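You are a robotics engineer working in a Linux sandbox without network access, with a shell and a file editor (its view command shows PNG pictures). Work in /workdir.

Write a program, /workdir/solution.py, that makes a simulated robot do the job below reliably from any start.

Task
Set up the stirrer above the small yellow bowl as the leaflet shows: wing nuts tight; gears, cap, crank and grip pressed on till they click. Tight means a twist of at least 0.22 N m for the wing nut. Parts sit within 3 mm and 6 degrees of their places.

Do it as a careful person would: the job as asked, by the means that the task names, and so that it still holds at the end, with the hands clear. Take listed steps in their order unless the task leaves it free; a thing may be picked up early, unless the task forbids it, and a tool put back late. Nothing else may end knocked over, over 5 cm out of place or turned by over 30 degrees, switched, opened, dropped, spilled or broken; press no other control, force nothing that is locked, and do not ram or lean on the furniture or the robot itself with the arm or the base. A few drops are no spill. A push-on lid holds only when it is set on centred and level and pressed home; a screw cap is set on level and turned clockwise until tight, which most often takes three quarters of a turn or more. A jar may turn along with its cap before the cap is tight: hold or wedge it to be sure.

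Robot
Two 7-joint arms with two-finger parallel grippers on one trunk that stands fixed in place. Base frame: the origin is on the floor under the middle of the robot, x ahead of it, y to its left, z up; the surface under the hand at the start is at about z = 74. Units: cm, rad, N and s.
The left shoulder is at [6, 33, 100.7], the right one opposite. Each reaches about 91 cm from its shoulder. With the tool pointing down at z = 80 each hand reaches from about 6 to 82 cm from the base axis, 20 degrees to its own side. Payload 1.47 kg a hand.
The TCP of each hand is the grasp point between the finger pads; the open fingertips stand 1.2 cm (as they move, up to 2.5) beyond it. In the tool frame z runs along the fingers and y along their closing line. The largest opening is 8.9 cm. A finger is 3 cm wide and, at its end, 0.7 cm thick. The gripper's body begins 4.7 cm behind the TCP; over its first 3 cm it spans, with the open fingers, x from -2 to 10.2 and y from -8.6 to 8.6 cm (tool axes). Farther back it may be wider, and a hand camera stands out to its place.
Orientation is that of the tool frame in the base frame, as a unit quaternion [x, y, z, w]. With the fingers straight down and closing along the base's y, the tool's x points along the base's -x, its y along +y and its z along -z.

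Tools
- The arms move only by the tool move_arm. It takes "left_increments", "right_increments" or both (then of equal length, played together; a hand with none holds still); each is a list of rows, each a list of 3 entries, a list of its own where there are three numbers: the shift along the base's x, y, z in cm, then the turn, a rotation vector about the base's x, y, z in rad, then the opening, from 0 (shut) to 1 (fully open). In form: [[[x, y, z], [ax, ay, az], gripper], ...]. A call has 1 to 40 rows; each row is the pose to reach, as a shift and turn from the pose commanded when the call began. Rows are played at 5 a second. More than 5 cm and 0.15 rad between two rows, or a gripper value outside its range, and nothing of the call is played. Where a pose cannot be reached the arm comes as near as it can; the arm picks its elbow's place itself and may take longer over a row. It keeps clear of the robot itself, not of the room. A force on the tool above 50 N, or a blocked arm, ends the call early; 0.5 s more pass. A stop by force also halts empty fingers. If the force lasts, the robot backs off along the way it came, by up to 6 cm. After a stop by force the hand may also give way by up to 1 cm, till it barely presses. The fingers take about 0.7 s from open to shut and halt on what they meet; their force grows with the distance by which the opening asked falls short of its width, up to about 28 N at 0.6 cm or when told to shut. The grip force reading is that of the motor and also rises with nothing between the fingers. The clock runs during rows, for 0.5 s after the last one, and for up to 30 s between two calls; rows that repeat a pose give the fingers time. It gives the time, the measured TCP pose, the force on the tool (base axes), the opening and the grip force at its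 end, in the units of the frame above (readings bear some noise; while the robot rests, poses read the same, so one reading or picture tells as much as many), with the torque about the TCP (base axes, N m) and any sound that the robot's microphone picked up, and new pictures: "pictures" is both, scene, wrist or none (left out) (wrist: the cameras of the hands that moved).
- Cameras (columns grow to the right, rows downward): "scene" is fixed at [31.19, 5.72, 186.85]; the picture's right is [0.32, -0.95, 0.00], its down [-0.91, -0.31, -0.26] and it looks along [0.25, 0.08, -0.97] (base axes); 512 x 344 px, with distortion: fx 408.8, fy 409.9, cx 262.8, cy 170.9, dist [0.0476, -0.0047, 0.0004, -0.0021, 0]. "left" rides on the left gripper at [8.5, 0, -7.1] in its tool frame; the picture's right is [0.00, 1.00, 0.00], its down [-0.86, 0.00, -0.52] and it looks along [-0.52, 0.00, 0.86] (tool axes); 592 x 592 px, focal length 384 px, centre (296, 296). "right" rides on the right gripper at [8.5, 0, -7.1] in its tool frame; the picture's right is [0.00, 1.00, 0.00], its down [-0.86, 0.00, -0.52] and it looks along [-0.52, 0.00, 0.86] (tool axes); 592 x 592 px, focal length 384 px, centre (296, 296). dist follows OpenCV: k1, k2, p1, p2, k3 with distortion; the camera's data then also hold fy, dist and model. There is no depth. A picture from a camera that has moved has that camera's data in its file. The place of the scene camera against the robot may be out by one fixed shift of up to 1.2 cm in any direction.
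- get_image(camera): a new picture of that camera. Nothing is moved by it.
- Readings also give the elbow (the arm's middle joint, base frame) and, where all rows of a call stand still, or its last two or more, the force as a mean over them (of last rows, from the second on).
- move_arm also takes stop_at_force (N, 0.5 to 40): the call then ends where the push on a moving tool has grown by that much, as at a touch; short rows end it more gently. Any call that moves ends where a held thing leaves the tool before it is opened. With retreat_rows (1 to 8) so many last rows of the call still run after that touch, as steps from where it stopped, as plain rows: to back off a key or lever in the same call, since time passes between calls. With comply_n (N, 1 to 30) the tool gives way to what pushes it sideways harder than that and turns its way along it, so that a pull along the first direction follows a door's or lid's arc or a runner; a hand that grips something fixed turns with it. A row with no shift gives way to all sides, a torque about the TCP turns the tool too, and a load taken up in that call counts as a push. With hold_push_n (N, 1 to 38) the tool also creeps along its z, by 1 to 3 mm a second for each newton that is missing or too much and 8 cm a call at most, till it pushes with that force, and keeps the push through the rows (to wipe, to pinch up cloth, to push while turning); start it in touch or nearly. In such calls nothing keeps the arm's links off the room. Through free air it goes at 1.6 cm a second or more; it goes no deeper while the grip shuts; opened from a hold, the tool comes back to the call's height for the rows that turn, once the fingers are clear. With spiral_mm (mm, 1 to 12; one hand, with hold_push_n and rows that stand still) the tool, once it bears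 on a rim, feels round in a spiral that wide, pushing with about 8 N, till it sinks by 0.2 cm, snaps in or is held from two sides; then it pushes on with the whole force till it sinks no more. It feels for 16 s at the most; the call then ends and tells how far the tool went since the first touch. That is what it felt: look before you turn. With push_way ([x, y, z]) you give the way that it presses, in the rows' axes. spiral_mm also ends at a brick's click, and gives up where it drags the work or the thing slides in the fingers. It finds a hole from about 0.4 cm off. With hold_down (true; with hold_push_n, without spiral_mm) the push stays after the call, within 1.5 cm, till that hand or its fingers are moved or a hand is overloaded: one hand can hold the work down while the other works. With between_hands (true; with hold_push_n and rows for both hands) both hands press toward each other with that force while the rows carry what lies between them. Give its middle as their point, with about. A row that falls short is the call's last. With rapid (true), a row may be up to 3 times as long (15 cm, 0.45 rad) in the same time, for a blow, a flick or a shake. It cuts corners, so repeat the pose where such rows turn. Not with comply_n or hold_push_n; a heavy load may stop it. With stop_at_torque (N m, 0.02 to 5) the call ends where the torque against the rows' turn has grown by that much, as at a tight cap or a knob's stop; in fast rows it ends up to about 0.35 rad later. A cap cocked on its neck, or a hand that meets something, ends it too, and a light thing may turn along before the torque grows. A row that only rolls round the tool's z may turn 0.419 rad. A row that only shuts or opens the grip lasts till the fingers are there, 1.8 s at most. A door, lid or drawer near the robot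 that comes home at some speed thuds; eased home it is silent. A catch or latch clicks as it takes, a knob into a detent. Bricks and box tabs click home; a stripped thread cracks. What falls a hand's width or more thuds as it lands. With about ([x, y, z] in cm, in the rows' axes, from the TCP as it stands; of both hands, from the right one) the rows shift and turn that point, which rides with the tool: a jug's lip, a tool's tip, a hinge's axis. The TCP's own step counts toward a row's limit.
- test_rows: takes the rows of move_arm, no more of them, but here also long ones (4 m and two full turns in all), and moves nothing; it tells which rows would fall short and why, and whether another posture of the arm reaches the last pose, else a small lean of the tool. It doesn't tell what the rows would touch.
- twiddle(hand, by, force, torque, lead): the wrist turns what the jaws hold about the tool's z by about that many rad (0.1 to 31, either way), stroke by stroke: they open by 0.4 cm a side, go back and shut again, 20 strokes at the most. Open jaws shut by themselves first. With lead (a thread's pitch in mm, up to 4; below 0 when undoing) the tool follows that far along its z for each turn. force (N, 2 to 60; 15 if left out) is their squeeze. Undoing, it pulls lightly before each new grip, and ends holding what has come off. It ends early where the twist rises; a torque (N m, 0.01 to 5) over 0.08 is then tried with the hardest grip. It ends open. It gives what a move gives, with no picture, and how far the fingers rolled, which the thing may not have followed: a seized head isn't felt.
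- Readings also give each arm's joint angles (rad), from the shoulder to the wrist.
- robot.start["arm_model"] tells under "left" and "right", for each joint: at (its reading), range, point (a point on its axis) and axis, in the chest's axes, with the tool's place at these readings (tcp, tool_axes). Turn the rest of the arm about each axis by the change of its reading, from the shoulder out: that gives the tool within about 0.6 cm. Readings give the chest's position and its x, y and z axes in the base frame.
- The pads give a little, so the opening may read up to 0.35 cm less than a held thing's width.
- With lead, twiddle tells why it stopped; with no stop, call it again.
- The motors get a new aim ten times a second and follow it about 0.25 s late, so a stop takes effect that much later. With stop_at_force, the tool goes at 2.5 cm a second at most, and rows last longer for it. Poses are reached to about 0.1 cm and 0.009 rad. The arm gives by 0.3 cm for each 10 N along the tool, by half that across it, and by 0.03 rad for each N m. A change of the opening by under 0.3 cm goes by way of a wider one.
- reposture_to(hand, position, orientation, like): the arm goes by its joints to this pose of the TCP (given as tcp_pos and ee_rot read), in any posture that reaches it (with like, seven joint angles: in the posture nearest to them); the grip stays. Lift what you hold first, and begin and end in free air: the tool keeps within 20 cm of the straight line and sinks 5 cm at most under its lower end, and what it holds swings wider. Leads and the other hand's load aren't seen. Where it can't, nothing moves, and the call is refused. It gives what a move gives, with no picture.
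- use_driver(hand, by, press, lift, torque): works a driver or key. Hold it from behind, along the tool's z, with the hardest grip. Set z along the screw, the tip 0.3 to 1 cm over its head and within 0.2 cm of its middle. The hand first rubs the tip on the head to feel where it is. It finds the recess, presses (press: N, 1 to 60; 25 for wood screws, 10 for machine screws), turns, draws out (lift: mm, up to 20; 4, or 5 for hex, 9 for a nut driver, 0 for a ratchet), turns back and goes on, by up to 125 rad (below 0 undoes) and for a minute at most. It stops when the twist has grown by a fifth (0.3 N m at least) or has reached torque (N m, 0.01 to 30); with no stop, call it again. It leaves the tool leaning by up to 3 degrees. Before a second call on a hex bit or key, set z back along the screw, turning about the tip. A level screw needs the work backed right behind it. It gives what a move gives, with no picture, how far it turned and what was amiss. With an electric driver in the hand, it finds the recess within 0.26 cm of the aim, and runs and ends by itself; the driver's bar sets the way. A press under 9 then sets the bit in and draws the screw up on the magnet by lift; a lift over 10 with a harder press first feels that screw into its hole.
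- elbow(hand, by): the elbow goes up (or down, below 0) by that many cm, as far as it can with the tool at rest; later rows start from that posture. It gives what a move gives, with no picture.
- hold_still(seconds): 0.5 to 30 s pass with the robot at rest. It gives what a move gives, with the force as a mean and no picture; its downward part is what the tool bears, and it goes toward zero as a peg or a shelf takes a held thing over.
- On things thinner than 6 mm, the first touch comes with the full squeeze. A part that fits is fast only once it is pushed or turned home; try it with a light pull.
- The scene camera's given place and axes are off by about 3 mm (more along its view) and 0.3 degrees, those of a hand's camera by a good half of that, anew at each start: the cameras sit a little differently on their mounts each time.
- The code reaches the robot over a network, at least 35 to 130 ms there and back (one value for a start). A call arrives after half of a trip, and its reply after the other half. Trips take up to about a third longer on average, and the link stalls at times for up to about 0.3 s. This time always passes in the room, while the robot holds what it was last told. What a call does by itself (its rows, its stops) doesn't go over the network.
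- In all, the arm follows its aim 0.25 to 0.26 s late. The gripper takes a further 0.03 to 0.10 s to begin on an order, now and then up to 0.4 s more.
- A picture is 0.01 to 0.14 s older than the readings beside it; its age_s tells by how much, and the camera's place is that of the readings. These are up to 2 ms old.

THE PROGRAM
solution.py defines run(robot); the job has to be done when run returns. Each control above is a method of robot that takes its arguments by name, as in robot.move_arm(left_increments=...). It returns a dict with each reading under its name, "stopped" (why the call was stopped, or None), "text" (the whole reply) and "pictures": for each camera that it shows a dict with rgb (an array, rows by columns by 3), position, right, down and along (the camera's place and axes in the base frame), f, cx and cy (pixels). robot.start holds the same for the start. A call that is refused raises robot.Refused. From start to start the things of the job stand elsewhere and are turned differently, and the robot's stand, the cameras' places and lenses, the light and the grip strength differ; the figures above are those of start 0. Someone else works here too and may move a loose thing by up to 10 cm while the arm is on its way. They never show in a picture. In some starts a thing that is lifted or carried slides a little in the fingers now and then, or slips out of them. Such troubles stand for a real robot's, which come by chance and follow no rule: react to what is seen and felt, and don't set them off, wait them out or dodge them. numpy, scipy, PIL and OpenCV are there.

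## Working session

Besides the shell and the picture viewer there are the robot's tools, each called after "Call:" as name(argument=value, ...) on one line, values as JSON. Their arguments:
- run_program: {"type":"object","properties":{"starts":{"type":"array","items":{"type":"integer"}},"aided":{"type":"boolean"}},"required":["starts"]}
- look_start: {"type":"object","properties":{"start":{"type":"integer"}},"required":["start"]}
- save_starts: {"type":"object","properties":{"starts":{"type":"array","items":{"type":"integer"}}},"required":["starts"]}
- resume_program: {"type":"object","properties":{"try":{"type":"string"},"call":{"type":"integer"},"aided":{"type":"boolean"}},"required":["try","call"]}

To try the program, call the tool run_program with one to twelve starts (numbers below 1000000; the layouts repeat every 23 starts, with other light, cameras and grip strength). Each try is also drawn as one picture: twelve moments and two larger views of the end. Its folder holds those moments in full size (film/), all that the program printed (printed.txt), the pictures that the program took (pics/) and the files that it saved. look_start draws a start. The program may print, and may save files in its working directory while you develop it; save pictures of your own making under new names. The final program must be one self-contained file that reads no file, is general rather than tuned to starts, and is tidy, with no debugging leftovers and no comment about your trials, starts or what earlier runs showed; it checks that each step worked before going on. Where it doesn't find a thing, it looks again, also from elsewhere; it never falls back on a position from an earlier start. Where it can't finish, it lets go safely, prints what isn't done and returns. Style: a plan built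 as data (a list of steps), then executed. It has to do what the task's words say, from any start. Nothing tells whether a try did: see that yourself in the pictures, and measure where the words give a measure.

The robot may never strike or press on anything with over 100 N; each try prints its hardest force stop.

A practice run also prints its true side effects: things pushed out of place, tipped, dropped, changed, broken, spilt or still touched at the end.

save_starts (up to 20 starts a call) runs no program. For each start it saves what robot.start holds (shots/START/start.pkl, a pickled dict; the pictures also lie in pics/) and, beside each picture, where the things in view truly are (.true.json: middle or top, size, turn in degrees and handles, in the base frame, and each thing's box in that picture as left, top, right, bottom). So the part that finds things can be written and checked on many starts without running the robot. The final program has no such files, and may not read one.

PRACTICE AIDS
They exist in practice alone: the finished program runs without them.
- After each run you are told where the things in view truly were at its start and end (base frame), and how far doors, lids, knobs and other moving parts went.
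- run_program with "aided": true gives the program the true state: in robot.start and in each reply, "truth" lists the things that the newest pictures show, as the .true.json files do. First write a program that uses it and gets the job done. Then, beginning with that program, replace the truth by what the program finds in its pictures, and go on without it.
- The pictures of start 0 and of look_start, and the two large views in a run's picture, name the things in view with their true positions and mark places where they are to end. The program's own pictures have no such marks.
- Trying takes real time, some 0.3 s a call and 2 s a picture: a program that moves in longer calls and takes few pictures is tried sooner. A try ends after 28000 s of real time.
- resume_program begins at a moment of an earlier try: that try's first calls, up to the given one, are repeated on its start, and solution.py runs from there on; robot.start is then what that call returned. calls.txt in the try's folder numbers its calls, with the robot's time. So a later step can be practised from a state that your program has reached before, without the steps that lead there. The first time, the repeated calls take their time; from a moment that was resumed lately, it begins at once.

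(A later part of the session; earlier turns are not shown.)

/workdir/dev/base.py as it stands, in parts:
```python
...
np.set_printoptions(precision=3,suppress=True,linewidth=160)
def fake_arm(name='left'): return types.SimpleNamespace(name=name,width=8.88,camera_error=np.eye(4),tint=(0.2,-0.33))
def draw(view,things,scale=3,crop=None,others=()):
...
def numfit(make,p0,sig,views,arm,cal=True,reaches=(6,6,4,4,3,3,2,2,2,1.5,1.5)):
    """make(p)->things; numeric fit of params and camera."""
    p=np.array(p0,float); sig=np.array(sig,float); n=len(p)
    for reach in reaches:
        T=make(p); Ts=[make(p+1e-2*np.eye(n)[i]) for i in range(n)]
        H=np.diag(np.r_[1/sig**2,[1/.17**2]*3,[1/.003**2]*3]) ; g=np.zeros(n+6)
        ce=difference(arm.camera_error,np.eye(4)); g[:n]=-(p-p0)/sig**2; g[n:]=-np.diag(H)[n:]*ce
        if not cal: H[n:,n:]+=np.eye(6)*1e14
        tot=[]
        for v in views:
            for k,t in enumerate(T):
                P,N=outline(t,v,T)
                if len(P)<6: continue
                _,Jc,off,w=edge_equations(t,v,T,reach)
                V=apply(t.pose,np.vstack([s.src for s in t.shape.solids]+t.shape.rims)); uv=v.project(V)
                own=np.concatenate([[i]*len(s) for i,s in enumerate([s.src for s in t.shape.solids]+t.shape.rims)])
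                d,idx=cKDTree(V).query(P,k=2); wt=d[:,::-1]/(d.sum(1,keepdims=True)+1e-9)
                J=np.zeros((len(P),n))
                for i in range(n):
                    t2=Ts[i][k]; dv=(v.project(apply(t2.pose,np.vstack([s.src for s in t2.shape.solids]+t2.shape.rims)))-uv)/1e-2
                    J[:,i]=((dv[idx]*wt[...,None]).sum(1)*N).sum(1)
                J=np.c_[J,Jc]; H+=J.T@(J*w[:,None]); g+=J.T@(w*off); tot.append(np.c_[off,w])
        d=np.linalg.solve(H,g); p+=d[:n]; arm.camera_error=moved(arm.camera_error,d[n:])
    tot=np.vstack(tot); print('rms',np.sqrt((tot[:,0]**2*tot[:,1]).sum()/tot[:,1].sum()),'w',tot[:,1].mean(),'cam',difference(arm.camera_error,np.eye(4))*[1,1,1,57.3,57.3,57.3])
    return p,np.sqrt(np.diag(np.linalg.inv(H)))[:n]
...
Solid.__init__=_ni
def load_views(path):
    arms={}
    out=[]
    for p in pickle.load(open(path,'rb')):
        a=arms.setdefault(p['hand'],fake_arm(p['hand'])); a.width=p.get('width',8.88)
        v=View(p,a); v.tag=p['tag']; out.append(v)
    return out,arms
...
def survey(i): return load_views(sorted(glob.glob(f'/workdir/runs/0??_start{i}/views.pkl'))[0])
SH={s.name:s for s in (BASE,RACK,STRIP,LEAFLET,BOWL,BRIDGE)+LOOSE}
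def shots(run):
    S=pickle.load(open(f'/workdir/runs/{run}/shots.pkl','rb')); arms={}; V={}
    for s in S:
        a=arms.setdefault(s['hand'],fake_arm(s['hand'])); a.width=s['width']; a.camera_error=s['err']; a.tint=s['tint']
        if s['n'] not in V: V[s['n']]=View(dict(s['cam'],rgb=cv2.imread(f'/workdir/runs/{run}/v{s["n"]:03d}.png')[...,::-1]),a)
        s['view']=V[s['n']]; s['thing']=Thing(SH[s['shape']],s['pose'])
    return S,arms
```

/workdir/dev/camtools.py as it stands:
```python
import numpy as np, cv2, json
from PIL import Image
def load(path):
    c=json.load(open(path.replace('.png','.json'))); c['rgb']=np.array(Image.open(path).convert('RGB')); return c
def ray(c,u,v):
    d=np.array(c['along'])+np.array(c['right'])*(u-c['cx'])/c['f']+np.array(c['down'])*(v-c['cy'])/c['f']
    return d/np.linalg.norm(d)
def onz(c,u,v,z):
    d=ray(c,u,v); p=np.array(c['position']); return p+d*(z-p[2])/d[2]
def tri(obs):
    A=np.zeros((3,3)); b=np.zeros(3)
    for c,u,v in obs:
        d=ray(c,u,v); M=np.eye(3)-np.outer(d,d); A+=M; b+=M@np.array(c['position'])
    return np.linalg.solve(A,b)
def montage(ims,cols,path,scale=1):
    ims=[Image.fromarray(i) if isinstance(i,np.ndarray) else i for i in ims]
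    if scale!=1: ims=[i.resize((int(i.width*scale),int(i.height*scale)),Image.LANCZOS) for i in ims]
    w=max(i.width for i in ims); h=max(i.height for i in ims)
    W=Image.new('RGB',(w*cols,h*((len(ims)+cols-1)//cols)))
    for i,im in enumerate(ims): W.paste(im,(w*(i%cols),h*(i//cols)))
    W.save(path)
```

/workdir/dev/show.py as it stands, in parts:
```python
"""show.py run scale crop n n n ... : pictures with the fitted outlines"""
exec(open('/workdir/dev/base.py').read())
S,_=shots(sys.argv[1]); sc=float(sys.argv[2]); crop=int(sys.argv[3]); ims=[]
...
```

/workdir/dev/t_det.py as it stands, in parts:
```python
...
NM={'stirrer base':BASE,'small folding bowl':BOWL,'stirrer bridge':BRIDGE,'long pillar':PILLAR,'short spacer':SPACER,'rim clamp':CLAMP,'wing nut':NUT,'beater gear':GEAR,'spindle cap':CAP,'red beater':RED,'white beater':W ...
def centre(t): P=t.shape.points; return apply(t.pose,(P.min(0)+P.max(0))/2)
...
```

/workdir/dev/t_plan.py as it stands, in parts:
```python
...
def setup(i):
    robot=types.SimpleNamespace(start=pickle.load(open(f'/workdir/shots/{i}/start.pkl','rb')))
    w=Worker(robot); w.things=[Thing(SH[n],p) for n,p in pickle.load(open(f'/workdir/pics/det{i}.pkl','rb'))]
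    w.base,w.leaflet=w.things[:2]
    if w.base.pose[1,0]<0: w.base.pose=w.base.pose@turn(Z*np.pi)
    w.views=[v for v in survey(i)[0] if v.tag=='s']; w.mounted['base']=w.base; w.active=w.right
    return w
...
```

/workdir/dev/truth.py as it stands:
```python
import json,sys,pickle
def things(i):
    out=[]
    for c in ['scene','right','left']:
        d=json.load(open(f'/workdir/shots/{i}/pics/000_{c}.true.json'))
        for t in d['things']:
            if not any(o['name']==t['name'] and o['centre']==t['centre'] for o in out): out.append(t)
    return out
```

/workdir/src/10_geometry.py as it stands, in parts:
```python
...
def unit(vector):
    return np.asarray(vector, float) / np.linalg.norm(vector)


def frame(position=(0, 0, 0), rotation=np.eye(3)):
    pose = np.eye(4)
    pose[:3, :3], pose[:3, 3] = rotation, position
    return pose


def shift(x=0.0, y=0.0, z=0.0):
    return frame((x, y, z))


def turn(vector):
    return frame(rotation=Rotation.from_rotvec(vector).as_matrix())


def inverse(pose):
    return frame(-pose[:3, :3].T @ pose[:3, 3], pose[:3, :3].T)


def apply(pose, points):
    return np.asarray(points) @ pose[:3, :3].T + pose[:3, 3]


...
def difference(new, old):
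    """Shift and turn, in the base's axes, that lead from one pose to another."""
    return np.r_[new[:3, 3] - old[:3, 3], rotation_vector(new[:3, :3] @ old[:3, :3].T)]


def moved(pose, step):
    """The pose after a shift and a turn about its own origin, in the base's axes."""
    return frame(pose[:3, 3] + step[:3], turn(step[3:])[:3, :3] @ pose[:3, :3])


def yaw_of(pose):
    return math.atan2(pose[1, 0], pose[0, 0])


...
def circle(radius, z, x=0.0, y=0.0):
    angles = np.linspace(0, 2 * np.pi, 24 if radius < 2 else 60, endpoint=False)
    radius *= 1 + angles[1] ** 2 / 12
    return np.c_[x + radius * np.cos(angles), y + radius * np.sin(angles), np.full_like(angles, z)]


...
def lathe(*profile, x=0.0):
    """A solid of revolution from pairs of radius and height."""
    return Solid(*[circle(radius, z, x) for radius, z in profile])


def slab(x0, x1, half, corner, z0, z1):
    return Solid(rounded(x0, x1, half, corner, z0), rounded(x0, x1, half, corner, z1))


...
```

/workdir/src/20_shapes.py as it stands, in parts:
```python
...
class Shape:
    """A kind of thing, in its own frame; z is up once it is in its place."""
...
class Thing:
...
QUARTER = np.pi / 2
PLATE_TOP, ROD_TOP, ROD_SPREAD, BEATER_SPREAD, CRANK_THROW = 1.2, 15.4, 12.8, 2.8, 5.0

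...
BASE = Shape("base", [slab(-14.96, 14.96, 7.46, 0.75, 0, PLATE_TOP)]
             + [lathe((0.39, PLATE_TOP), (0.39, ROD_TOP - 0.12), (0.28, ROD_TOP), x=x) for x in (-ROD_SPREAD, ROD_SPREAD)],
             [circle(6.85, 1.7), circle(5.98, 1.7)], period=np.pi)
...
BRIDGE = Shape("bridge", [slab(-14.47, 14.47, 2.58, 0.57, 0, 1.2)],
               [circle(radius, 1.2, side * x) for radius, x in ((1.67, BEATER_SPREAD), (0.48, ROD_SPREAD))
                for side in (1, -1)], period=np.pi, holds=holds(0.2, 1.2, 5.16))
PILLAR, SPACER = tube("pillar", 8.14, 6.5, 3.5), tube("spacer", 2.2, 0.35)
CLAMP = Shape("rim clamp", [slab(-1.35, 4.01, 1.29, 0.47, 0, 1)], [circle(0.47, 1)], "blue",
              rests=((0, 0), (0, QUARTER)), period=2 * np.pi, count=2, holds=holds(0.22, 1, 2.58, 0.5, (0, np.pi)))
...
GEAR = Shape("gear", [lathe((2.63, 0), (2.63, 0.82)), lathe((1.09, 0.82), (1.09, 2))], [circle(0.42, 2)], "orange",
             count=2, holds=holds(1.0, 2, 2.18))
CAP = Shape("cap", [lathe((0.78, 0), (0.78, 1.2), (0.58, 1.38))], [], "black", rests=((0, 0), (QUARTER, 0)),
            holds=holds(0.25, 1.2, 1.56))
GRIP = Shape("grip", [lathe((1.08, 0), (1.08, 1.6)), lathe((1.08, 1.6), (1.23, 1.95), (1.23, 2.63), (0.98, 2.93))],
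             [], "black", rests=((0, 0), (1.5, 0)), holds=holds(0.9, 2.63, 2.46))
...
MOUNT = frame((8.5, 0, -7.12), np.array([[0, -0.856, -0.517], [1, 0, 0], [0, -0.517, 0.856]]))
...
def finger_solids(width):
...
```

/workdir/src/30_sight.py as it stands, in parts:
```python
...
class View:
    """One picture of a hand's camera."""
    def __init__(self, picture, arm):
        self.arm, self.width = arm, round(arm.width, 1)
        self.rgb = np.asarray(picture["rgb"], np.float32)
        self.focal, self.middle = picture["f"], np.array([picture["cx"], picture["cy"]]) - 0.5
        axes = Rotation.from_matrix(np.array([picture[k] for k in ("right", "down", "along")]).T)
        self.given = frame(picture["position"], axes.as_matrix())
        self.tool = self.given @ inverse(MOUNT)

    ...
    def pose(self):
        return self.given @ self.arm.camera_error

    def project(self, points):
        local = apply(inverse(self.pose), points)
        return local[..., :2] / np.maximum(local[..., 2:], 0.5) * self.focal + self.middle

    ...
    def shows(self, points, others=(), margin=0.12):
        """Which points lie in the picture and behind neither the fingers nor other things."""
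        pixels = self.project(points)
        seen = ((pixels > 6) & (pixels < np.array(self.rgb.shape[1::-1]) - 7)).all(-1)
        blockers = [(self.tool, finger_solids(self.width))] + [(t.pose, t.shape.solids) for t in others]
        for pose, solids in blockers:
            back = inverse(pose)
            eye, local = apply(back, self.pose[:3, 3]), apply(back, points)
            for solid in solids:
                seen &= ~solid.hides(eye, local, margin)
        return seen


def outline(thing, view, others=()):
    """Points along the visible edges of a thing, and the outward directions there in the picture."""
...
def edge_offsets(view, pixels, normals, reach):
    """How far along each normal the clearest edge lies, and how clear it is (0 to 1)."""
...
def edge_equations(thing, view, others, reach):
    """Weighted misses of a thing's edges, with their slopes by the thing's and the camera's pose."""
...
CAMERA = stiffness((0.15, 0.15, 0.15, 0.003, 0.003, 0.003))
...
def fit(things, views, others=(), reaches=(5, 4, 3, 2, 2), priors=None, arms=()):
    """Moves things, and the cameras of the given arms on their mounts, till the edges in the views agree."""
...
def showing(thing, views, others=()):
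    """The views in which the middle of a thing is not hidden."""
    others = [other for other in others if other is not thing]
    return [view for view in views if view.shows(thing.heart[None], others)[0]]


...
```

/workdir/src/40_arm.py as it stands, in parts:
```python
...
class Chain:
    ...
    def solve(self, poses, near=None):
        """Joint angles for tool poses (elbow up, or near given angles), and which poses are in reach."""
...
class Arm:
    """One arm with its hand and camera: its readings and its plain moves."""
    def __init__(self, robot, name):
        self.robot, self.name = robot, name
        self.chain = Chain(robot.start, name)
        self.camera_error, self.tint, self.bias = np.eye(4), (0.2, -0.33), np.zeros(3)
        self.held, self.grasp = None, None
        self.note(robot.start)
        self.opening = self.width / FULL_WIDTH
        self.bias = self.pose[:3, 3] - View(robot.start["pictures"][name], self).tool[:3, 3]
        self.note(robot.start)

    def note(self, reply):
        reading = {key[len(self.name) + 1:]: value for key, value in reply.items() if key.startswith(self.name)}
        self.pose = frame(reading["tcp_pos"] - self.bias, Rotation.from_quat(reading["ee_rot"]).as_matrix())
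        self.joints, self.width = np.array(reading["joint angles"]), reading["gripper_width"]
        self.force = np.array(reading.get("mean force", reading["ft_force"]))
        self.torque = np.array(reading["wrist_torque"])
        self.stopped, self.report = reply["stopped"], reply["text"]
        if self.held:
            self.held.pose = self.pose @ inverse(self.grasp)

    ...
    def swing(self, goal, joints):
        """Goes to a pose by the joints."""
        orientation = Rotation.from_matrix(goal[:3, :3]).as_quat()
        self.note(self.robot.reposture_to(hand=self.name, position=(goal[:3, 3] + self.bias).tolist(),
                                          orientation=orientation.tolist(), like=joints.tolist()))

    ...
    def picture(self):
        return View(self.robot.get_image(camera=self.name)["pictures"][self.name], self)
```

View /workdir/pics/a.png

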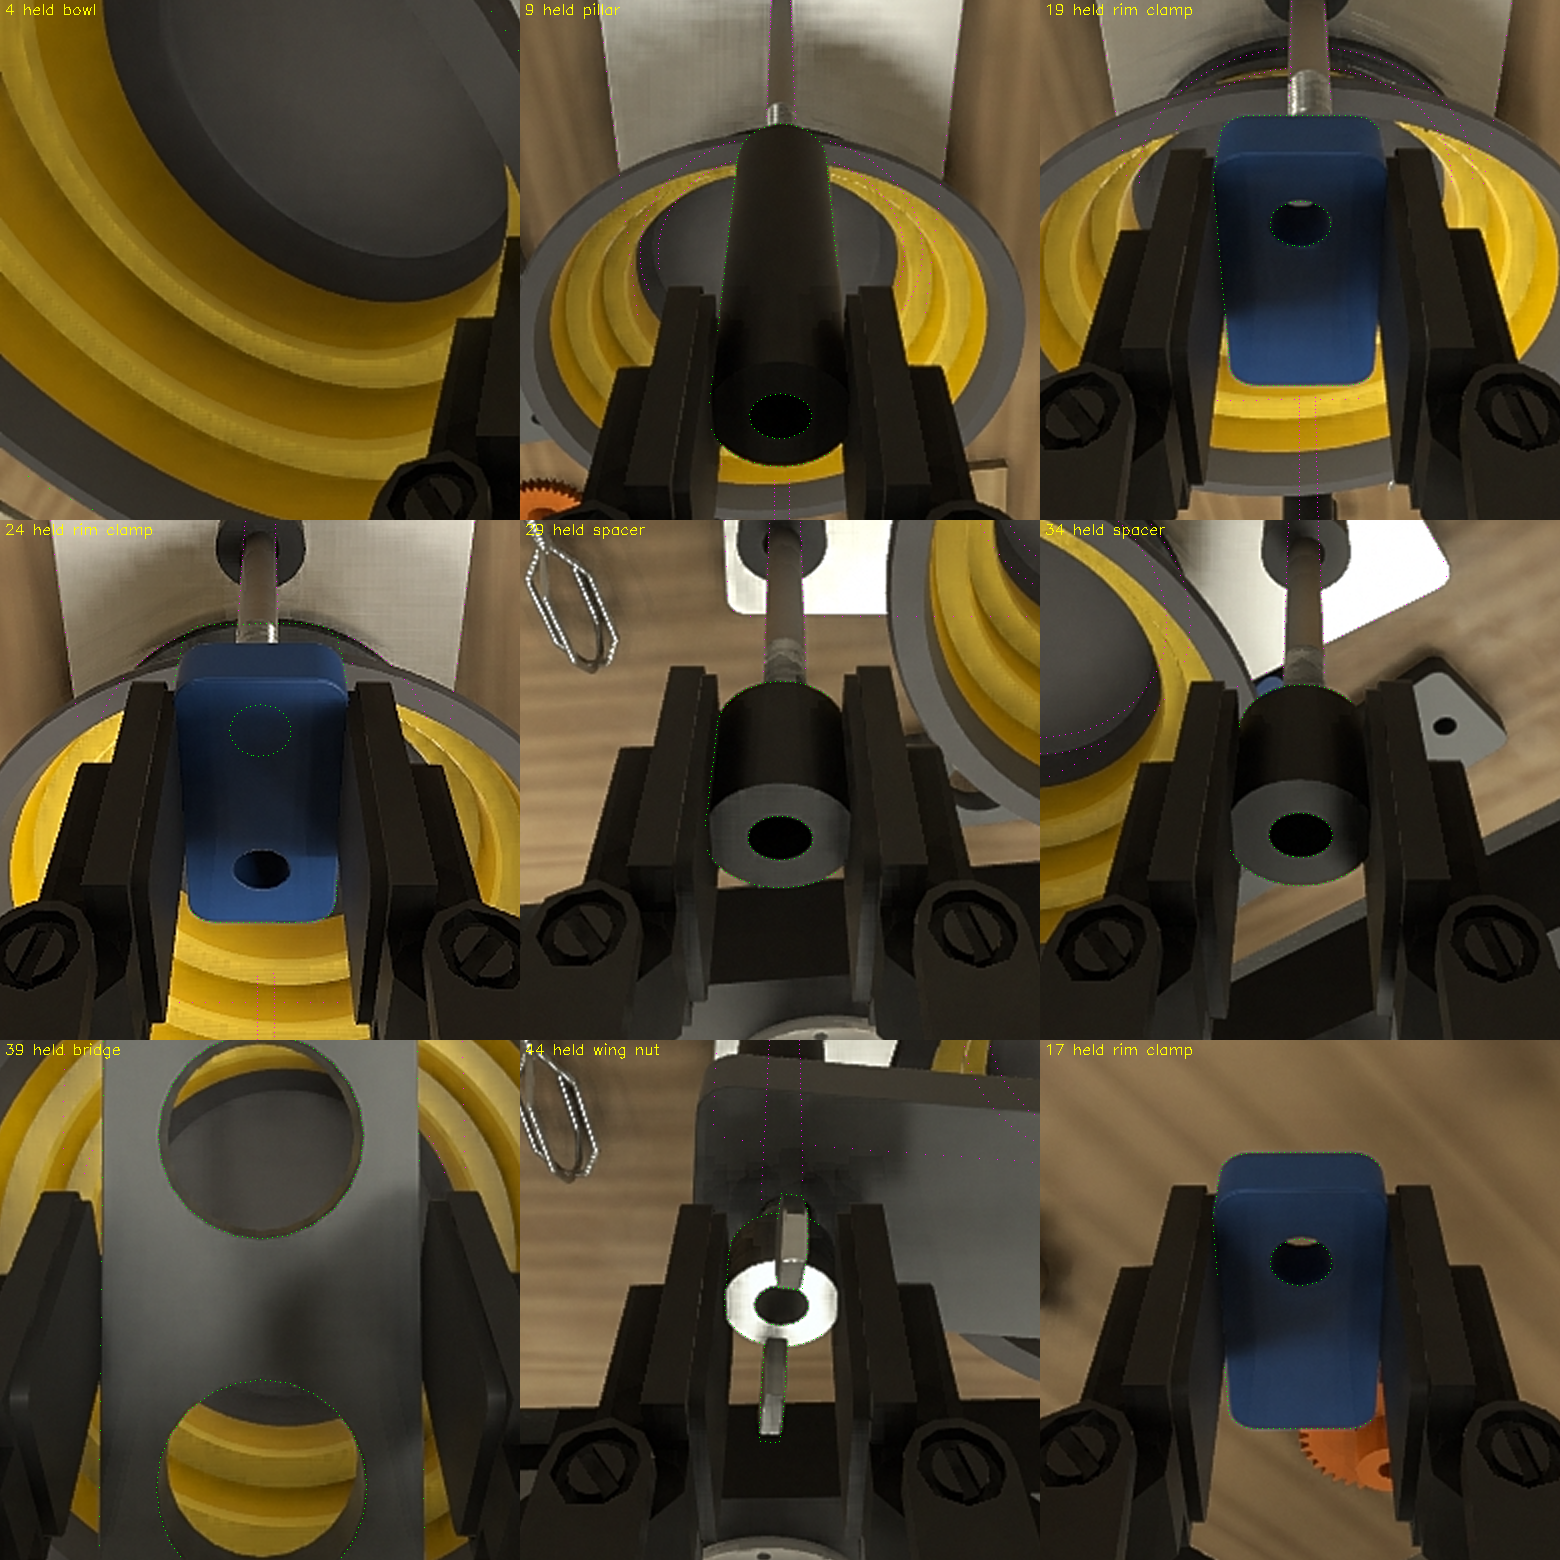

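```bash
cd /workdir; sed -i 's/PLATE_TOP, ROD_TOP, ROD_SPREAD, BEATER_SPREAD, CRANK_THROW = 1.2,/PLATE_TOP, ROD_TOP, ROD_SPREAD, BEATER_SPREAD, CRANK_THROW = 1.4,/' src/20_shapes.py
cat > dev/t_bias.py <<'E'
exec(open('/workdir/dev/t_det.py').read().split("if __name__")[0])
for i in map(int,sys.argv[1:]):
    raw=pickle.load(open(sorted(glob.glob(f'/workdir/runs/00[89]_start{i}/views.pkl'))[0],'rb'))
    V,A=load_views(sorted(glob.glob(f'/workdir/runs/00[89]_start{i}/views.pkl'))[0])
    for h in A:
        T=[Thing(SH[n],p) for n,p in pickle.load(open(f'/workdir/pics/det{i}.pkl','rb'))]
        W=[v for v in V if v.arm.name==h]
        U=[t for t in T if t.shape in (BASE,BRIDGE,PILLAR,SPACER,GEAR,CLAMP,GRIP,CAP) and len(showing(t,W,T))>=2]
        fit(U,W,T,(4,3,2,2,2),arms=[A[h]])
        E=[]
        for g in truth(i):
            c=[centre(t)-g['centre'] for t in U if t.shape is NM[g['name']]]
            if c and np.linalg.norm(min(c,key=np.linalg.norm))<.6: E.append(min(c,key=np.linalg.norm))
        print(i,h,len(E),'err',np.mean(E,0)[:2].round(2),'offset',[p['offset'] for p in raw if p['hand']==h][0].round(2),'cam',(difference(A[h].camera_error,np.eye(4))*[1,1,1,57,57,57]).round(2))
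E
python dev/t_bias.py 0 1 3 > /tmp/a.txt & python dev/t_bias.py 4 5 7; wait; cat /tmp/a.txt
```

```text
4 left 4 err [0.14 0.06] offset [0.08 0.09 0.04] cam [ 0.03  0.13 -0.12 -0.06  0.03 -0.06]
4 right 8 err [-0.08  0.04] offset [-0.11  0.1  -0.04] cam [0.13 0.18 0.19 0.11 0.04 0.07]
5 left 7 err [-0.1 -0. ] offset [-0.11  0.03  0.02] cam [ 0.05 -0.04  0.06 -0.1  -0.14  0.29]
5 right 8 err [ 0.07 -0.1 ] offset [ 0.05 -0.1  -0.03] cam [ 0.02 -0.15  0.05 -0.21 -0.01  0.02]
7 left 6 err [ 0.   -0.04] offset [-0.04 -0.07 -0.01] cam [-0.24  0.02  0.01 -0.03 -0.    0.06]
7 right 7 err [0.07 0.09] offset [ 0.09  0.05 -0.02] cam [-0.02 -0.04  0.17 -0.07 -0.05 -0.04]
0 left 3 err [ 0.   -0.06] offset [-0.06 -0.06  0.01] cam [-0.02 -0.12 -0.11  0.03  0.01 -0.29]
0 right 9 err [ 0.08 -0.07] offset [ 0.06 -0.06 -0.02] cam [-0.18  0.08  0.21  0.02 -0.01  0.09]
1 left 6 err [ 0.12 -0.06] offset [ 0.15 -0.04  0.03] cam [-0.03  0.04 -0.21  0.14 -0.06  0.05]
1 right 7 err [-0.04  0.12] offset [-0.01  0.08 -0.02] cam [-0.09  0.18  0.    0.03  0.12 -0.06]
3 left 4 err [ 0.03 -0.11] offset [-0.05 -0.11  0.05] cam [-0.09  0.02  0.34  0.05  0.08  0.02]
3 right 8 err [0.16 0.02] offset [ 0.11 -0.03 -0.01] cam [-0.25 -0.14  0.2  -0.03  0.04  0.  ]
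```

```bash
cd /workdir; python - <<'E'
p='src/30_sight.py'; s=open(p).read()
s=s.replace('''frame(picture["position"], axes.as_matrix())''','''frame(picture["position"] - arm.camera_offset, axes.as_matrix())''')
s=s.replace('''[(t.pose, t.shape.solids) for t in others]''','''[(t.pose, t.shape.solids + t.shape.wires) for t in others]''')
open(p,'w').write(s)
p='src/40_arm.py'; s=open(p).read()
s=s.replace('''self.camera_error, self.tint, self.bias = np.eye(4), (0.2, -0.33), np.zeros(3)''','''self.camera_error, self.camera_offset, self.tint = np.eye(4), np.zeros(3), (0.2, -0.33)''')
s=s.replace('''        self.bias = self.pose[:3, 3] - View(robot.start["pictures"][name], self).tool[:3, 3]
        self.note(robot.start)
''','''        self.camera_offset = View(robot.start["pictures"][name], self).tool[:3, 3] - self.pose[:3, 3]
''')
s=s.replace('''reading["tcp_pos"] - self.bias''','''reading["tcp_pos"]''').replace('''(goal[:3, 3] + self.bias).tolist()''','''goal[:3, 3].tolist()''')
open(p,'w').write(s)
p='dev/base.py'; s=open(p).read()
s=s.replace("tint=(0.2,-0.33))","tint=(0.2,-0.33),camera_offset=np.zeros(3))")
s=s.replace("a.width=p.get('width',8.88)","a.camera_offset=p['offset'] if 'offset' in p else offsets(path)[p['hand']]; a.width=p.get('width',8.88)")
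s=s.replace("a.tint=s['tint']","a.tint=s['tint']; a.camera_offset=offsets(f'/workdir/runs/{run}/x')[s['hand']]")
s=s.replace("def load_views(path):",'''import os,json,re
@functools.lru_cache(None)
def offsets(path):
    d=os.path.dirname(path)
    if os.path.exists(d+'/offsets.pkl'): return pickle.load(open(d+'/offsets.pkl','rb'))
    st=pickle.load(open('/workdir/shots/%s/start.pkl'%d.split('start')[1],'rb'))
    return {n:Arm(types.SimpleNamespace(start=st),n).camera_offset for n in('left','right')}
def load_views(path):''')
s=s.replace("P,N=outline(t,v,T)","O=T+getattr(v,'others',[]); P,N=outline(t,v,O)").replace("edge_equations(t,v,T,reach)","edge_equations(t,v,O,reach)")
open(p,'w').write(s)
E
cat > dev/m4.py <<'E'
exec(open('/workdir/dev/base.py').read())
for run in sys.argv[1:]:
    S,A=shots(run); V,_=load_views(f'/workdir/runs/{run}/views.pkl'); a=A['left']; a.camera_error=np.eye(4)
    W=[]; 
    T0=[Thing(SH[n],p) for n,p in S[0]['things']]
    for v in V:
        if v.arm.name=='left': v.arm=a; v.others=T0[1:]; W.append(v)
    if run==sys.argv[1]: print('tool vs reading',np.array([difference(s['view'].tool,s['tool']) for s in S if s['hand']=='left']).std(0),np.array([difference(s['view'].tool,s['tool']) for s in S if s['hand']=='left']).mean(0))
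    seen=set()
    for s in S:
        if s['hand']=='left' and s['tag'] in('carrier','mounted') and s['n'] not in seen and s['step'] in('bowl','left pillar','right pillar','left rim clamp','right rim clamp'):
            seen.add(s['n']); s['view'].others=[Thing(SH[n],p) for n,p in s['things'][1:]]; W.append(s['view'])
    def make(p):
        x,y,yaw,hl,hw,top,ro,ri,rt,rr,rtop,sp=p
        sh=Shape('b',[slab(-hl,hl,hw,.75,0,top)]+[lathe((rr,top),(rr,rtop-.12),(rr-.11,rtop),x=k*sp) for k in(-1,1)],[circle(ro,rt),circle(ri,rt)])
        return [Thing(sh,shift(x,y,74)@turn(Z*yaw))]
    b=T0[0].pose
    p,e=numfit(make,[b[0,3],b[1,3],yaw_of(b),14.96,7.46,1.4,6.85,5.98,1.8,.39,15.4,12.8],[1,1,1]+[.3]*9,W,a,reaches=(6,5,4,3,3,2,2,2))
    print(run,len(W),p,'\n   +-',e)
E
python dev/m4.py 010_start2 010_start3 > /tmp/a.txt & python dev/m4.py 010_start4 010_start7; wait; cat /tmp/a.txt
```

```text
tool vs reading [0.016 0.022 0.033 0.001 0.002 0.001] [-0.044 -0.117 -0.039 -0.     0.001  0.001]
rms 0.3049623657729235 w 0.6380464966412133 cam [-0.024  0.147 -0.233 -0.101  0.104 -0.034]
010_start4 14 [44.052 10.448  1.565 14.886  7.396  1.613  6.788  6.024  2.019  0.385 15.351 12.81 ] 
   +- [0.004 0.005 0.    0.014 0.009 0.034 0.005 0.005 0.019 0.003 0.035 0.007]
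rms 0.3215782881104522 w 0.6317988938011612 cam [-0.168 -0.035 -0.028 -0.141 -0.072  0.052]
010_start7 20 [49.551 15.717  1.632 14.932  7.438  1.499  6.863  5.984  1.777  0.388 15.318 12.823] 
   +- [0.003 0.005 0.    0.01  0.008 0.024 0.005 0.006 0.019 0.003 0.025 0.006]
tool vs reading [0.021 0.021 0.016 0.002 0.001 0.001] [-0.052 -0.133  0.004  0.001 -0.    -0.   ]
rms 0.34800496684729415 w 0.5939865055856438 cam [ 0.072 -0.006 -0.129 -0.046  0.079  0.128]
010_start2 14 [47.827 17.771  1.444 14.879  7.398  1.573  6.852  5.96   1.784  0.39  15.325 12.766] 
   +- [0.003 0.004 0.    0.008 0.009 0.032 0.005 0.006 0.02  0.002 0.025 0.005]
rms 0.3684307406579216 w 0.5812815856881764 cam [ 0.04  -0.177  0.373 -0.221 -0.093  0.041]
010_start3 14 [50.037 19.968  1.57  14.792  7.336  1.816  6.865  5.98   1.578  0.392 14.874 12.803] 
   +- [0.005 0.007 0.    0.015 0.01  0.039 0.012 0.3   0.049 0.003 0.034 0.01 ]
```

```bash
cd /workdir; cat > dev/v3.py <<'E'
exec(open('/workdir/dev/base.py').read())
V,A=survey(0); v=V[3]
im=cv2.resize((255*(v.rgb/255)**.55).astype(np.uint8),None,fx=4,fy=4,interpolation=cv2.INTER_CUBIC)
for s in finger_solids(8.9)[:4]:
    for p in s.points:
        u,w=(v.project(apply(v.tool,p))+.5)*4-.5; cv2.circle(im,(int(u),int(w)),3,(0,255,0),-1)
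montage([im[350*4:592*4,:180*4],im[350*4:592*4,412*4:]],2,'/workdir/pics/a.png',1)
print(v.focal,v.middle)
E
python dev/v3.py
```

```text
384.4 [295.5 295.5]
```

View /workdir/pics/a.png

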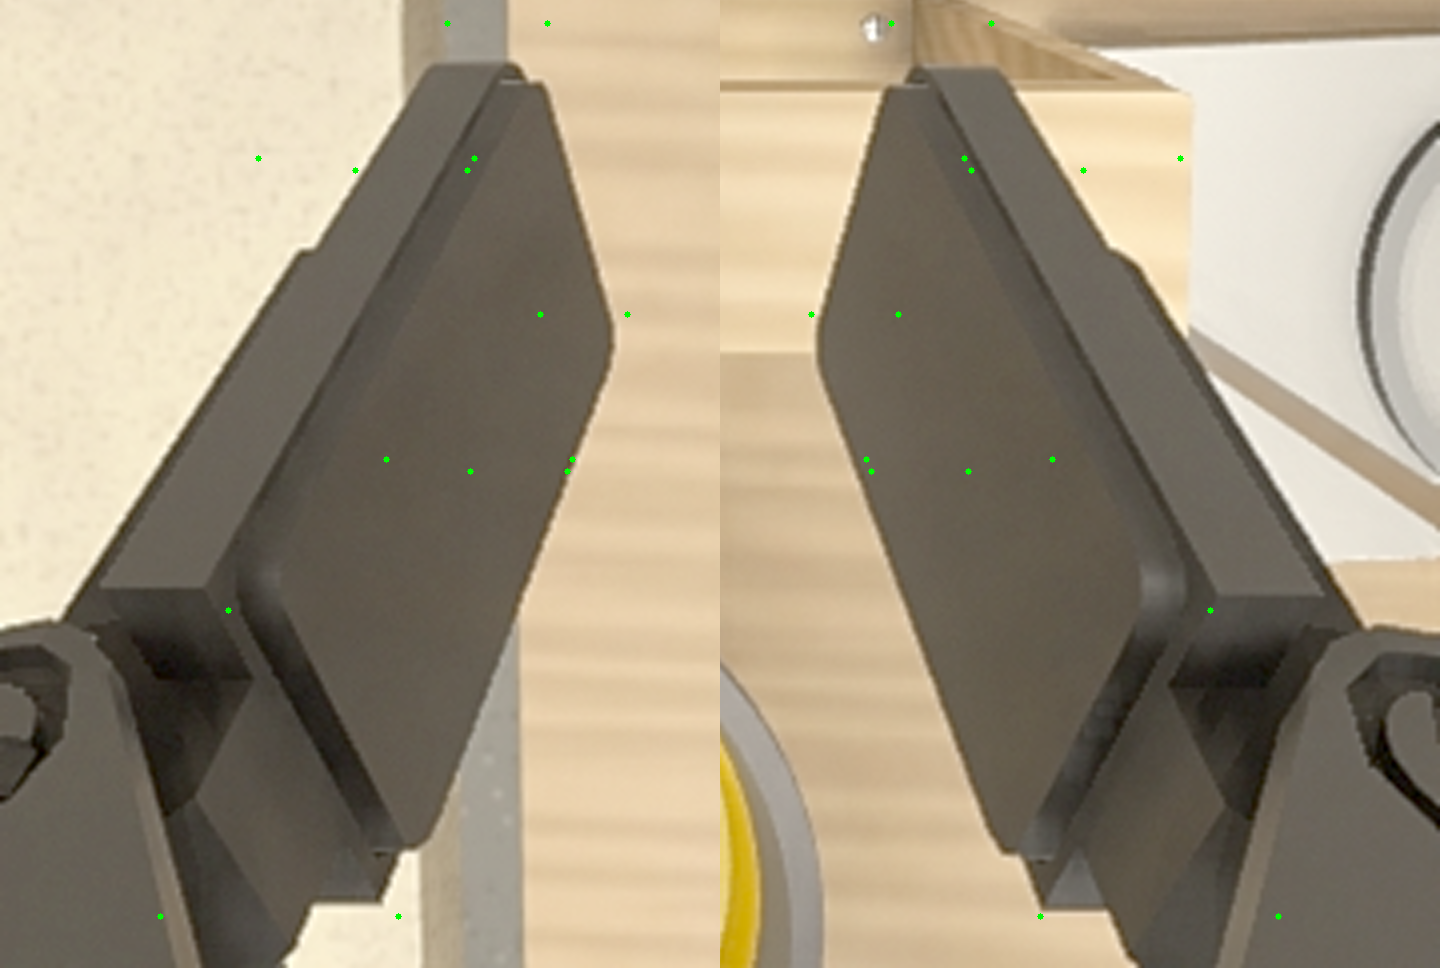

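```bash
cd /workdir; cat > dev/m5.py <<'E'
exec(open('/workdir/dev/base.py').read())
V=[]
for i in range(26):
    st=pickle.load(open(f'/workdir/shots/{i}/start.pkl','rb'))
    for n in('left','right'):
        a=Arm(types.SimpleNamespace(start=st),n); V.append(View(st['pictures'][n],a))
print('widths',np.std([v.arm.width for v in V]),'offs',np.mean([v.arm.camera_offset for v in V],0),np.std([v.arm.camera_offset for v in V],0), 'f',np.std([v.focal for v in V]))
# segments from zoomed picture (pixel coords of right finger in a.png), with a plane each
v0=survey(0)[0][3]; v0.arm.camera_error=moved(np.eye(4),np.array([-.02,-.12,-.11,0,0,0]))
def back(u,w,axis,val):
    px=np.array([(u-720+.5)/4-.5+412,(w+.5)/4-.5+350]); P=inverse(v0.tool)@v0.pose
    r=P[:3,:3]@np.r_[(px-v0.middle)/v0.focal,1]; return P[:3,3]+r*(val-P[axis,3])/r[axis]
SEG=np.array([[back(881,105,1,4.44),back(823,310,1,4.44)],[back(830,400,1,4.44),back(985,815,1,4.44)],[back(1018,92,0,1.5),back(1100,232,0,1.5)],[back(935,68,0,1.4),back(990,68,0,1.4)],[back(1150,285,0,1.1),back(1345,605,0,1.1)]])
def eq(v,reach):
    P=[];N=[];K=[]
    for k,seg in enumerate(SEG):
        for side in(1,-1):
            n=max(4,int(np.linalg.norm(seg[1]-seg[0])*8)); t=np.linspace(0,1,n)
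            p=apply(v.tool,(seg[0]+np.outer(t,seg[1]-seg[0]))*(1,side,1)); d=unit(np.diff(v.project(p[[0,-1]]),axis=0)[0])
            P.append(p);N+=[d[::-1]*(1,-1)*side]*n;K+=[(k,x) for x in t]
    P=np.vstack(P);N=np.array(N);off,cl=edge_offsets(v,v.project(P),N,reach)
    local=apply(inverse(v.pose),P); slope=np.c_[N,-(N*local[:,:2]).sum(1)/local[:,2]]*v.focal/local[:,2:]
    return -np.c_[slope,np.cross(local,slope)],off,cl/(1+(off/(.4*reach))**2)**2,np.array(K),slope@(inverse(v.tool)@v.pose)[:3,:3].T
for it in range(4):
    R=[]
    for v in V:
        v.arm.camera_error=np.eye(4)
        for reach in(16,12,8,5,3,2,2):
            J,off,w,K,sl=eq(v,reach); w=w*.2
            v.arm.camera_error=moved(v.arm.camera_error,np.linalg.solve(CAMERA+J.T@(J*w[:,None]),J.T@(w*off)-CAMERA@difference(v.arm.camera_error,np.eye(4))))
        R.append((off,w))
    E=np.array([difference(v.arm.camera_error,np.eye(4)) for v in V]); W=np.array([r[1] for r in R]); O=np.array([r[0] for r in R])
    good=W.mean(1)>.1
    print(it,good.sum(),'mean',E[good].mean(0),'std',E[good].std(0),'rms',np.sqrt((O**2*W).sum()/W.sum()),np.sort(W.mean(1)*5)[:8])
    mo=(O*W).sum(0)/W.sum(0)
    for k in range(len(SEG)):
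        m=K[:,0]==k; c=np.linalg.lstsq(np.c_[1-K[m,1],K[m,1]],mo[m],rcond=None)[0]; s=sl[m][0].copy(); s[1 if k<2 else 0]=0
        SEG[k]+=np.outer(c,s/(s@s))
    SEG=apply(MOUNT@inverse(moved(np.eye(4),E[good].mean(0)))@inverse(MOUNT),SEG)
print(SEG.round(3).tolist())
for i in (0,1,3,4,5,7): print(i,E[2*i,:3],E[2*i+1,:3])
E
python dev/m5.py
```

```text
widths 0.015861596284308912 offs [-0.    -0.003  0.004] [0.072 0.081 0.027] f 1.7053025658242404e-13
0 50 mean [ 0.018  0.107  0.088  0.     0.    -0.   ] std [0.106 0.089 0.127 0.    0.001 0.001] rms 0.32481130843665135 [0.239 0.396 0.516 0.533 0.544 0.554 0.559 0.579]
1 51 mean [ 0.014  0.011  0.045  0.     0.    -0.   ] std [0.107 0.089 0.126 0.    0.001 0.001] rms 0.24055432036926772 [0.319 0.559 0.631 0.634 0.657 0.671 0.673 0.673]
2 51 mean [ 0.014  0.005  0.037  0.     0.    -0.   ] std [0.107 0.088 0.127 0.    0.001 0.001] rms 0.2226664626414566 [0.407 0.551 0.654 0.659 0.681 0.695 0.696 0.7  ]
3 51 mean [ 0.014  0.005  0.036 -0.     0.    -0.   ] std [0.107 0.088 0.127 0.    0.001 0.001] rms 0.21928248599929512 [0.435 0.592 0.664 0.665 0.684 0.696 0.696 0.7  ]
[[[1.24, 4.376, 0.943], [-0.919, 4.375, 0.938]], [[-1.336, 4.375, 0.48], [-1.334, 4.376, -2.477]], [[1.711, 5.033, 0.558], [1.711, 5.033, -0.677]], [[1.611, 4.667, 0.9], [1.611, 5.051, 0.898]], [[1.311, 5.419, -0.736], [1.311, 5.428, -2.765]]]
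0 [ 0.041 -0.152 -0.057] [-0.184  0.099  0.214]
1 [-0.016 -0.01  -0.122] [-0.045  0.183  0.045]
3 [-0.035  0.066  0.381] [-0.232 -0.046  0.173]
4 [-0.024  0.156 -0.188] [0.12  0.089 0.17 ]
5 [0.011 0.02  0.053] [ 0.041 -0.089  0.036]
7 [-0.177  0.031  0.037] [-0.008 -0.046  0.156]
```

```bash
cd /workdir; for r in 3 4 7; do echo == $r; grep -E "sunk|spiral|stroke|first touch|route|!!" runs/010_start$r/log.txt | sed -E 's/~ . (None|stopped in row [0-9]+ \([a-z ]+\): )//; s/(left|right) joints allow[^/]*\///; s/; the commanded pose is now the measured one//; s/ j7.*//; s/route //; s/cost.*steep/st/; s/open.*//' | cut -c1-150; done
```

```text
== 3
   30    bowl left direct=True st 0.30 
   83    sunk bowl d[-0.04 0.13 0.70][0.4 -0.4 0.3] w 1.37 F[-0.1 0.1 -0.6] T[0.13 -0.09 0.08]
   86    pillar left direct=True st 0.00 
  106    sunk pillar d[0.00 0.05 14.07][0.2 -0.1 0.2] w 2.17 F[0.2 0.5 -0.1] T[-0.02 -0.03 0.00]
  117        |  the left tool went since the first touch: [-0.07, 0.23, -8.02]
  117    spiral pillar d[-0.16 0.24 6.04][0.1 0.8 -0.1] w 2.17 F[0.0 0.7 2.5] T[-0.02 -0.03 0.01]
  120    sunk pillar d[-0.17 0.30 1.08][0.1 0.6 0.1] w 2.17 F[3.7 2.2 0.0] T[0.03 -0.04 -0.01]
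  124    pillar right direct=True st 0.00 
  146    sunk pillar d[0.07 0.18 12.80][0.3 -0.1 0.0] w 2.17 F[0.5 0.4 0.7] T[0.01 0.01 0.00]
  151    rim clamp left direct=True st 0.00 
  174    sunk rim clamp d[0.01 0.08 5.90][-0.1 0.0 0.1] w 2.59 F[-0.3 -0.3 0.7] T[-0.01 0.00 0.00]
  191        |  the left tool went since the first touch: [-0.02, 0.16, 0.0]
  191    spiral rim clamp d[0.03 0.21 5.87][0.0 -0.4 -0.1] w 2.59 F[-0.4 -0.1 7.8] T[-0.06 0.01 0.02]
  192    sunk rim clamp d[-0.07 0.32 5.89][0.0 -0.4 0.1] w 2.59 F[0.0 -0.4 0.7] T[-0.01 -0.01 0.00]
  196    rim clamp right direct=True st 0.00 
  220    sunk rim clamp d[0.04 0.00 0.09][0.1 0.1 0.1] w 2.59 F[-0.2 -0.1 0.3] T[0.01 -0.01 -0.02]
  224    spacer left direct=True st 0.00 
  250    sunk spacer d[-0.03 0.05 3.64][-0.1 -0.1 0.1] w 2.18 F[-0.6 -0.2 1.5] T[-0.02 0.00 0.01]
  253    spacer left direct=True st 0.00 
  274    sunk spacer d[0.05 -0.07 0.28][-0.0 -0.0 -0.4] w 2.06 F[0.8 -0.2 0.4] T[-0.02 -0.02 0.00]
  277    bridge left direct=True st 0.00 
  297    sunk bridge d[0.09 -0.03 2.09][0.0 -0.1 -0.0] w 5.20 F[-0.5 -0.3 -0.2] T[0.21 -0.01 -0.08]
  301    wing nut left direct=True st 0.00 
  312 !! Traceback (most recent call last):
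    return self.mount(route.arm, step)
== 4
   32    bowl left direct=True st 0.30 
   86    sunk bowl d[0.07 -0.12 0.60][-0.2 -0.3 -0.0] w 1.12 F[-0.6 0.3 -0.2] T[-0.02 0.06 0.05]
   90    pillar left direct=True st 0.20 
  117    sunk pillar d[0.03 -0.03 1.01][0.0 -0.1 0.1] w 2.15 F[0.4 -0.5 0.3] T[-0.01 -0.01 -0.01]
  122    pillar right direct=True st 0.00 
  149    sunk pillar d[-0.02 -0.00 0.97][0.2 -0.0 -0.5] w 2.03 F[0.5 0.2 -0.9] T[-0.01 0.00 -0.01]
  154    rim clamp left direct=True st 0.00 
  180    sunk rim clamp d[-0.03 -0.00 5.84][-0.2 0.4 -0.1] w 2.60 F[0.2 0.5 0.3] T[0.02 0.00 -0.02]
  187       it sank and bears again, or is held from two sides |  the left tool went since the first touch: [-0.07, -0.2, -5.82] / stopped in row 3 (l
  187    spiral rim clamp d[-0.05 -0.22 0.01][0.1 0.0 -0.3] w 2.60 F[-0.1 0.1 3.5] T[0.00 -0.01 -0.01]
  188    sunk rim clamp d[0.05 -0.21 0.00][0.1 -0.1 -0.3] w 2.60 F[-0.4 1.1 4.7] T[-0.06 0.03 0.01]
  193    rim clamp right direct=True st 0.00 
  215    sunk rim clamp d[0.05 0.01 5.76][-0.1 0.0 0.0] w 2.60 F[0.7 -0.6 -0.4] T[-0.01 -0.03 -0.05]
  219    spacer left direct=True st 0.00 
  250    sunk spacer d[0.08 -0.08 0.14][0.1 0.1 0.1] w 2.15 F[0.7 0.5 -0.5] T[-0.02 -0.03 0.00]
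  254    spacer left direct=True st 0.20 
  277    sunk spacer d[-0.04 -0.04 -0.22][0.0 0.3 -0.2] w 2.17 F[-0.1 0.1 0.1] T[-0.02 -0.03 0.00]
  281 !! Traceback (most recent call last):
    route, part, direct = self.plan_route(step)
  File "solution.py", line 1123, in plan_route
== 7
   32    bowl left direct=True st 0.30 
   86    sunk bowl d[-0.03 -0.18 0.76][0.0 -0.1 -0.1] w 1.08 F[-0.3 0.0 -0.7] T[-0.10 0.11 -0.03]
   89    pillar left direct=True st 0.00 
  114    sunk pillar d[0.09 -0.04 0.86][-0.3 0.1 -0.4] w 2.18 F[-1.2 -1.2 0.0] T[-0.03 0.03 0.02]
  118    pillar left direct=True st 0.00 
  137    sunk pillar d[0.15 -0.07 14.92][-0.0 -0.5 -0.1] w 2.23 F[0.7 -0.6 1.3] T[-0.02 -0.02 -0.02]
  154        |  the left tool went since the first touch: [0.43, -0.05, -0.45]
  154    spiral pillar d[0.47 -0.22 14.50][-0.1 -0.1 -1.4] w 2.02 F[-0.3 -0.3 7.4] T[0.07 0.09 -0.02]
  156    sunk pillar d[0.47 -0.30 14.46][-0.1 -0.1 -1.4] w 2.02 F[-1.4 -0.6 1.0] T[-0.03 0.00 -0.01]
  160    rim clamp left direct=True st 0.20 
  182    sunk rim clamp d[0.09 0.03 2.43][-0.1 0.0 -0.1] w 2.62 F[-0.3 1.3 -0.3] T[0.02 0.01 0.00]
  186    rim clamp left direct=True st 0.00 
  207    sunk rim clamp d[0.01 -0.04 4.55][-0.2 0.1 -0.0] w 2.60 F[-0.7 0.1 0.0] T[-0.02 0.03 0.00]
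  211    spacer left direct=True st 0.00 
  230    sunk spacer d[0.15 -0.08 5.02][-0.2 0.1 -0.3] w 2.10 F[0.3 -0.1 0.4] T[-0.04 0.04 -0.03]
  234       it sank and bears again, or is held from two sides |  the left tool went since the first touch: [-0.11, -0.01, -1.36] / stopped in row 3 (
  234    spiral spacer d[0.04 -0.06 3.61][0.4 -0.2 -0.2] w 2.10 F[-1.0 1.1 4.5] T[0.03 0.01 0.01]
  235    sunk spacer d[0.08 -0.05 3.63][0.4 -0.3 -0.2] w 2.10 F[-0.3 -0.1 -0.3] T[-0.01 -0.01 0.03]
  238    spacer right direct=True st 0.00 
  257    sunk spacer d[-0.03 0.01 3.04][0.2 0.2 -0.2] w 2.19 F[-2.1 -1.8 0.6] T[-0.08 0.06 -0.03]
  260    bridge right direct=True st 0.60 
  290    sunk bridge d[-0.02 0.01 2.72][0.0 0.2 -0.1] w 5.21 F[-1.8 -0.8 0.5] T[0.07 0.03 0.16]
  296       it sank and bears again, or is held from two sides |  the right tool went since the first touch: [-0.04, -0.21, -0.87] / stopped in row 3 
  296    spiral bridge d[-0.02 -0.11 0.54][1.7 -0.1 -0.2] w 5.21 F[-3.2 -1.4 3.5] T[0.03 0.00 0.05]
  298    sunk bridge d[-0.01 -0.11 0.53][1.7 -0.1 -0.2] w 5.21 F[-0.4 1.0 0.8] T[0.03 0.04 0.07]
  301 !! Traceback (most recent call last):
    route, part, direct = self.plan_route(step)
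  File "solution.py", line 1123, in plan_route
  301    wing nut left direct=True st 0.00 
  337    sunk wing nut d[-0.01 0.02 1.01][-0.1 -0.1 0.1] w 1.78 F[-0.9 0.6 0.4] T[0.02 0.02 -0.01]
  342    stroke wing nut d[-0.11 -0.17 0.95][-0.3 0.4 -122.4] w 1.78 F[-5.0 0.9 3.9] T[-0.01 0.04 0.02]
  353    stroke wing nut d[-0.17 0.06 0.85][-0.4 -0.3 60.5] w 1.79 F[-3.1 3.8 3.6] T[0.02 0.00 0.06]
  363    stroke wing nut d[-0.11 -0.19 0.78][-0.7 1.3 -119.7] w 1.79 F[-4.5 3.1 4.9] T[0.03 0.05 0.06]
  373    stroke wing nut d[-0.25 0.07 0.69][-1.1 -0.8 60.4] w 1.81 F[-4.2 3.1 4.9] T[0.02 0.03 0.02]
  384    stroke wing nut d[-0.26 -0.31 0.59][-1.1 2.4 -119.6] w 1.66 F[-4.5 2.5 3.3] T[0.14 0.05 0.07]
  385 !! ^^^^^^^^^^^^^^^^^^^^^^^^^^^^^^^^^^^^^^^^^^
```

```bash
cd /workdir; python - <<'E'
import numpy as np
SEG=np.array([[[1.24, 4.376, 0.943], [-0.919, 4.375, 0.938]], [[-1.336, 4.375, 0.48], [-1.334, 4.376, -2.477]], [[1.711, 5.033, 0.558], [1.711, 5.033, -0.677]], [[1.611, 4.667, 0.9], [1.611, 5.051, 0.898]], [[1.311, 5.419, -0.736], [1.311, 5.428, -2.765]]])
c=np.array([8.5,0,-7.12]); print((c+(SEG-c)*1.018).round(2).tolist())
E
cat > dev/m6.py <<'E'
exec(open('/workdir/dev/base.py').read())
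S,A=shots('010_start2'); V,_=load_views('/workdir/runs/010_start2/views.pkl')
ims=[]
for n in (1,3,5):
    s=[s for s in S if s['n']==n][0]; v=s['view']; v.arm.camera_error=s['err']
    im=v.rgb.astype(np.uint8).copy()
    for r,z in((10.03,8.2),(8.85,8.2),(5.6,2.0)):
        for u,w in v.project(apply(s['pose'],circle(r,z))): cv2.circle(im,(int(u),int(w)),1,(0,255,0),-1)
    ims.append(im)
montage(ims,3,'/workdir/pics/a.png',1)
E
python dev/m6.py
```

```text
[[[1.11, 4.45, 1.09], [-1.09, 4.45, 1.08]], [[-1.51, 4.45, 0.62], [-1.51, 4.45, -2.39]], [[1.59, 5.12, 0.7], [1.59, 5.12, -0.56]], [[1.49, 4.75, 1.04], [1.49, 5.14, 1.04]], [[1.18, 5.52, -0.62], [1.18, 5.53, -2.69]]]
```

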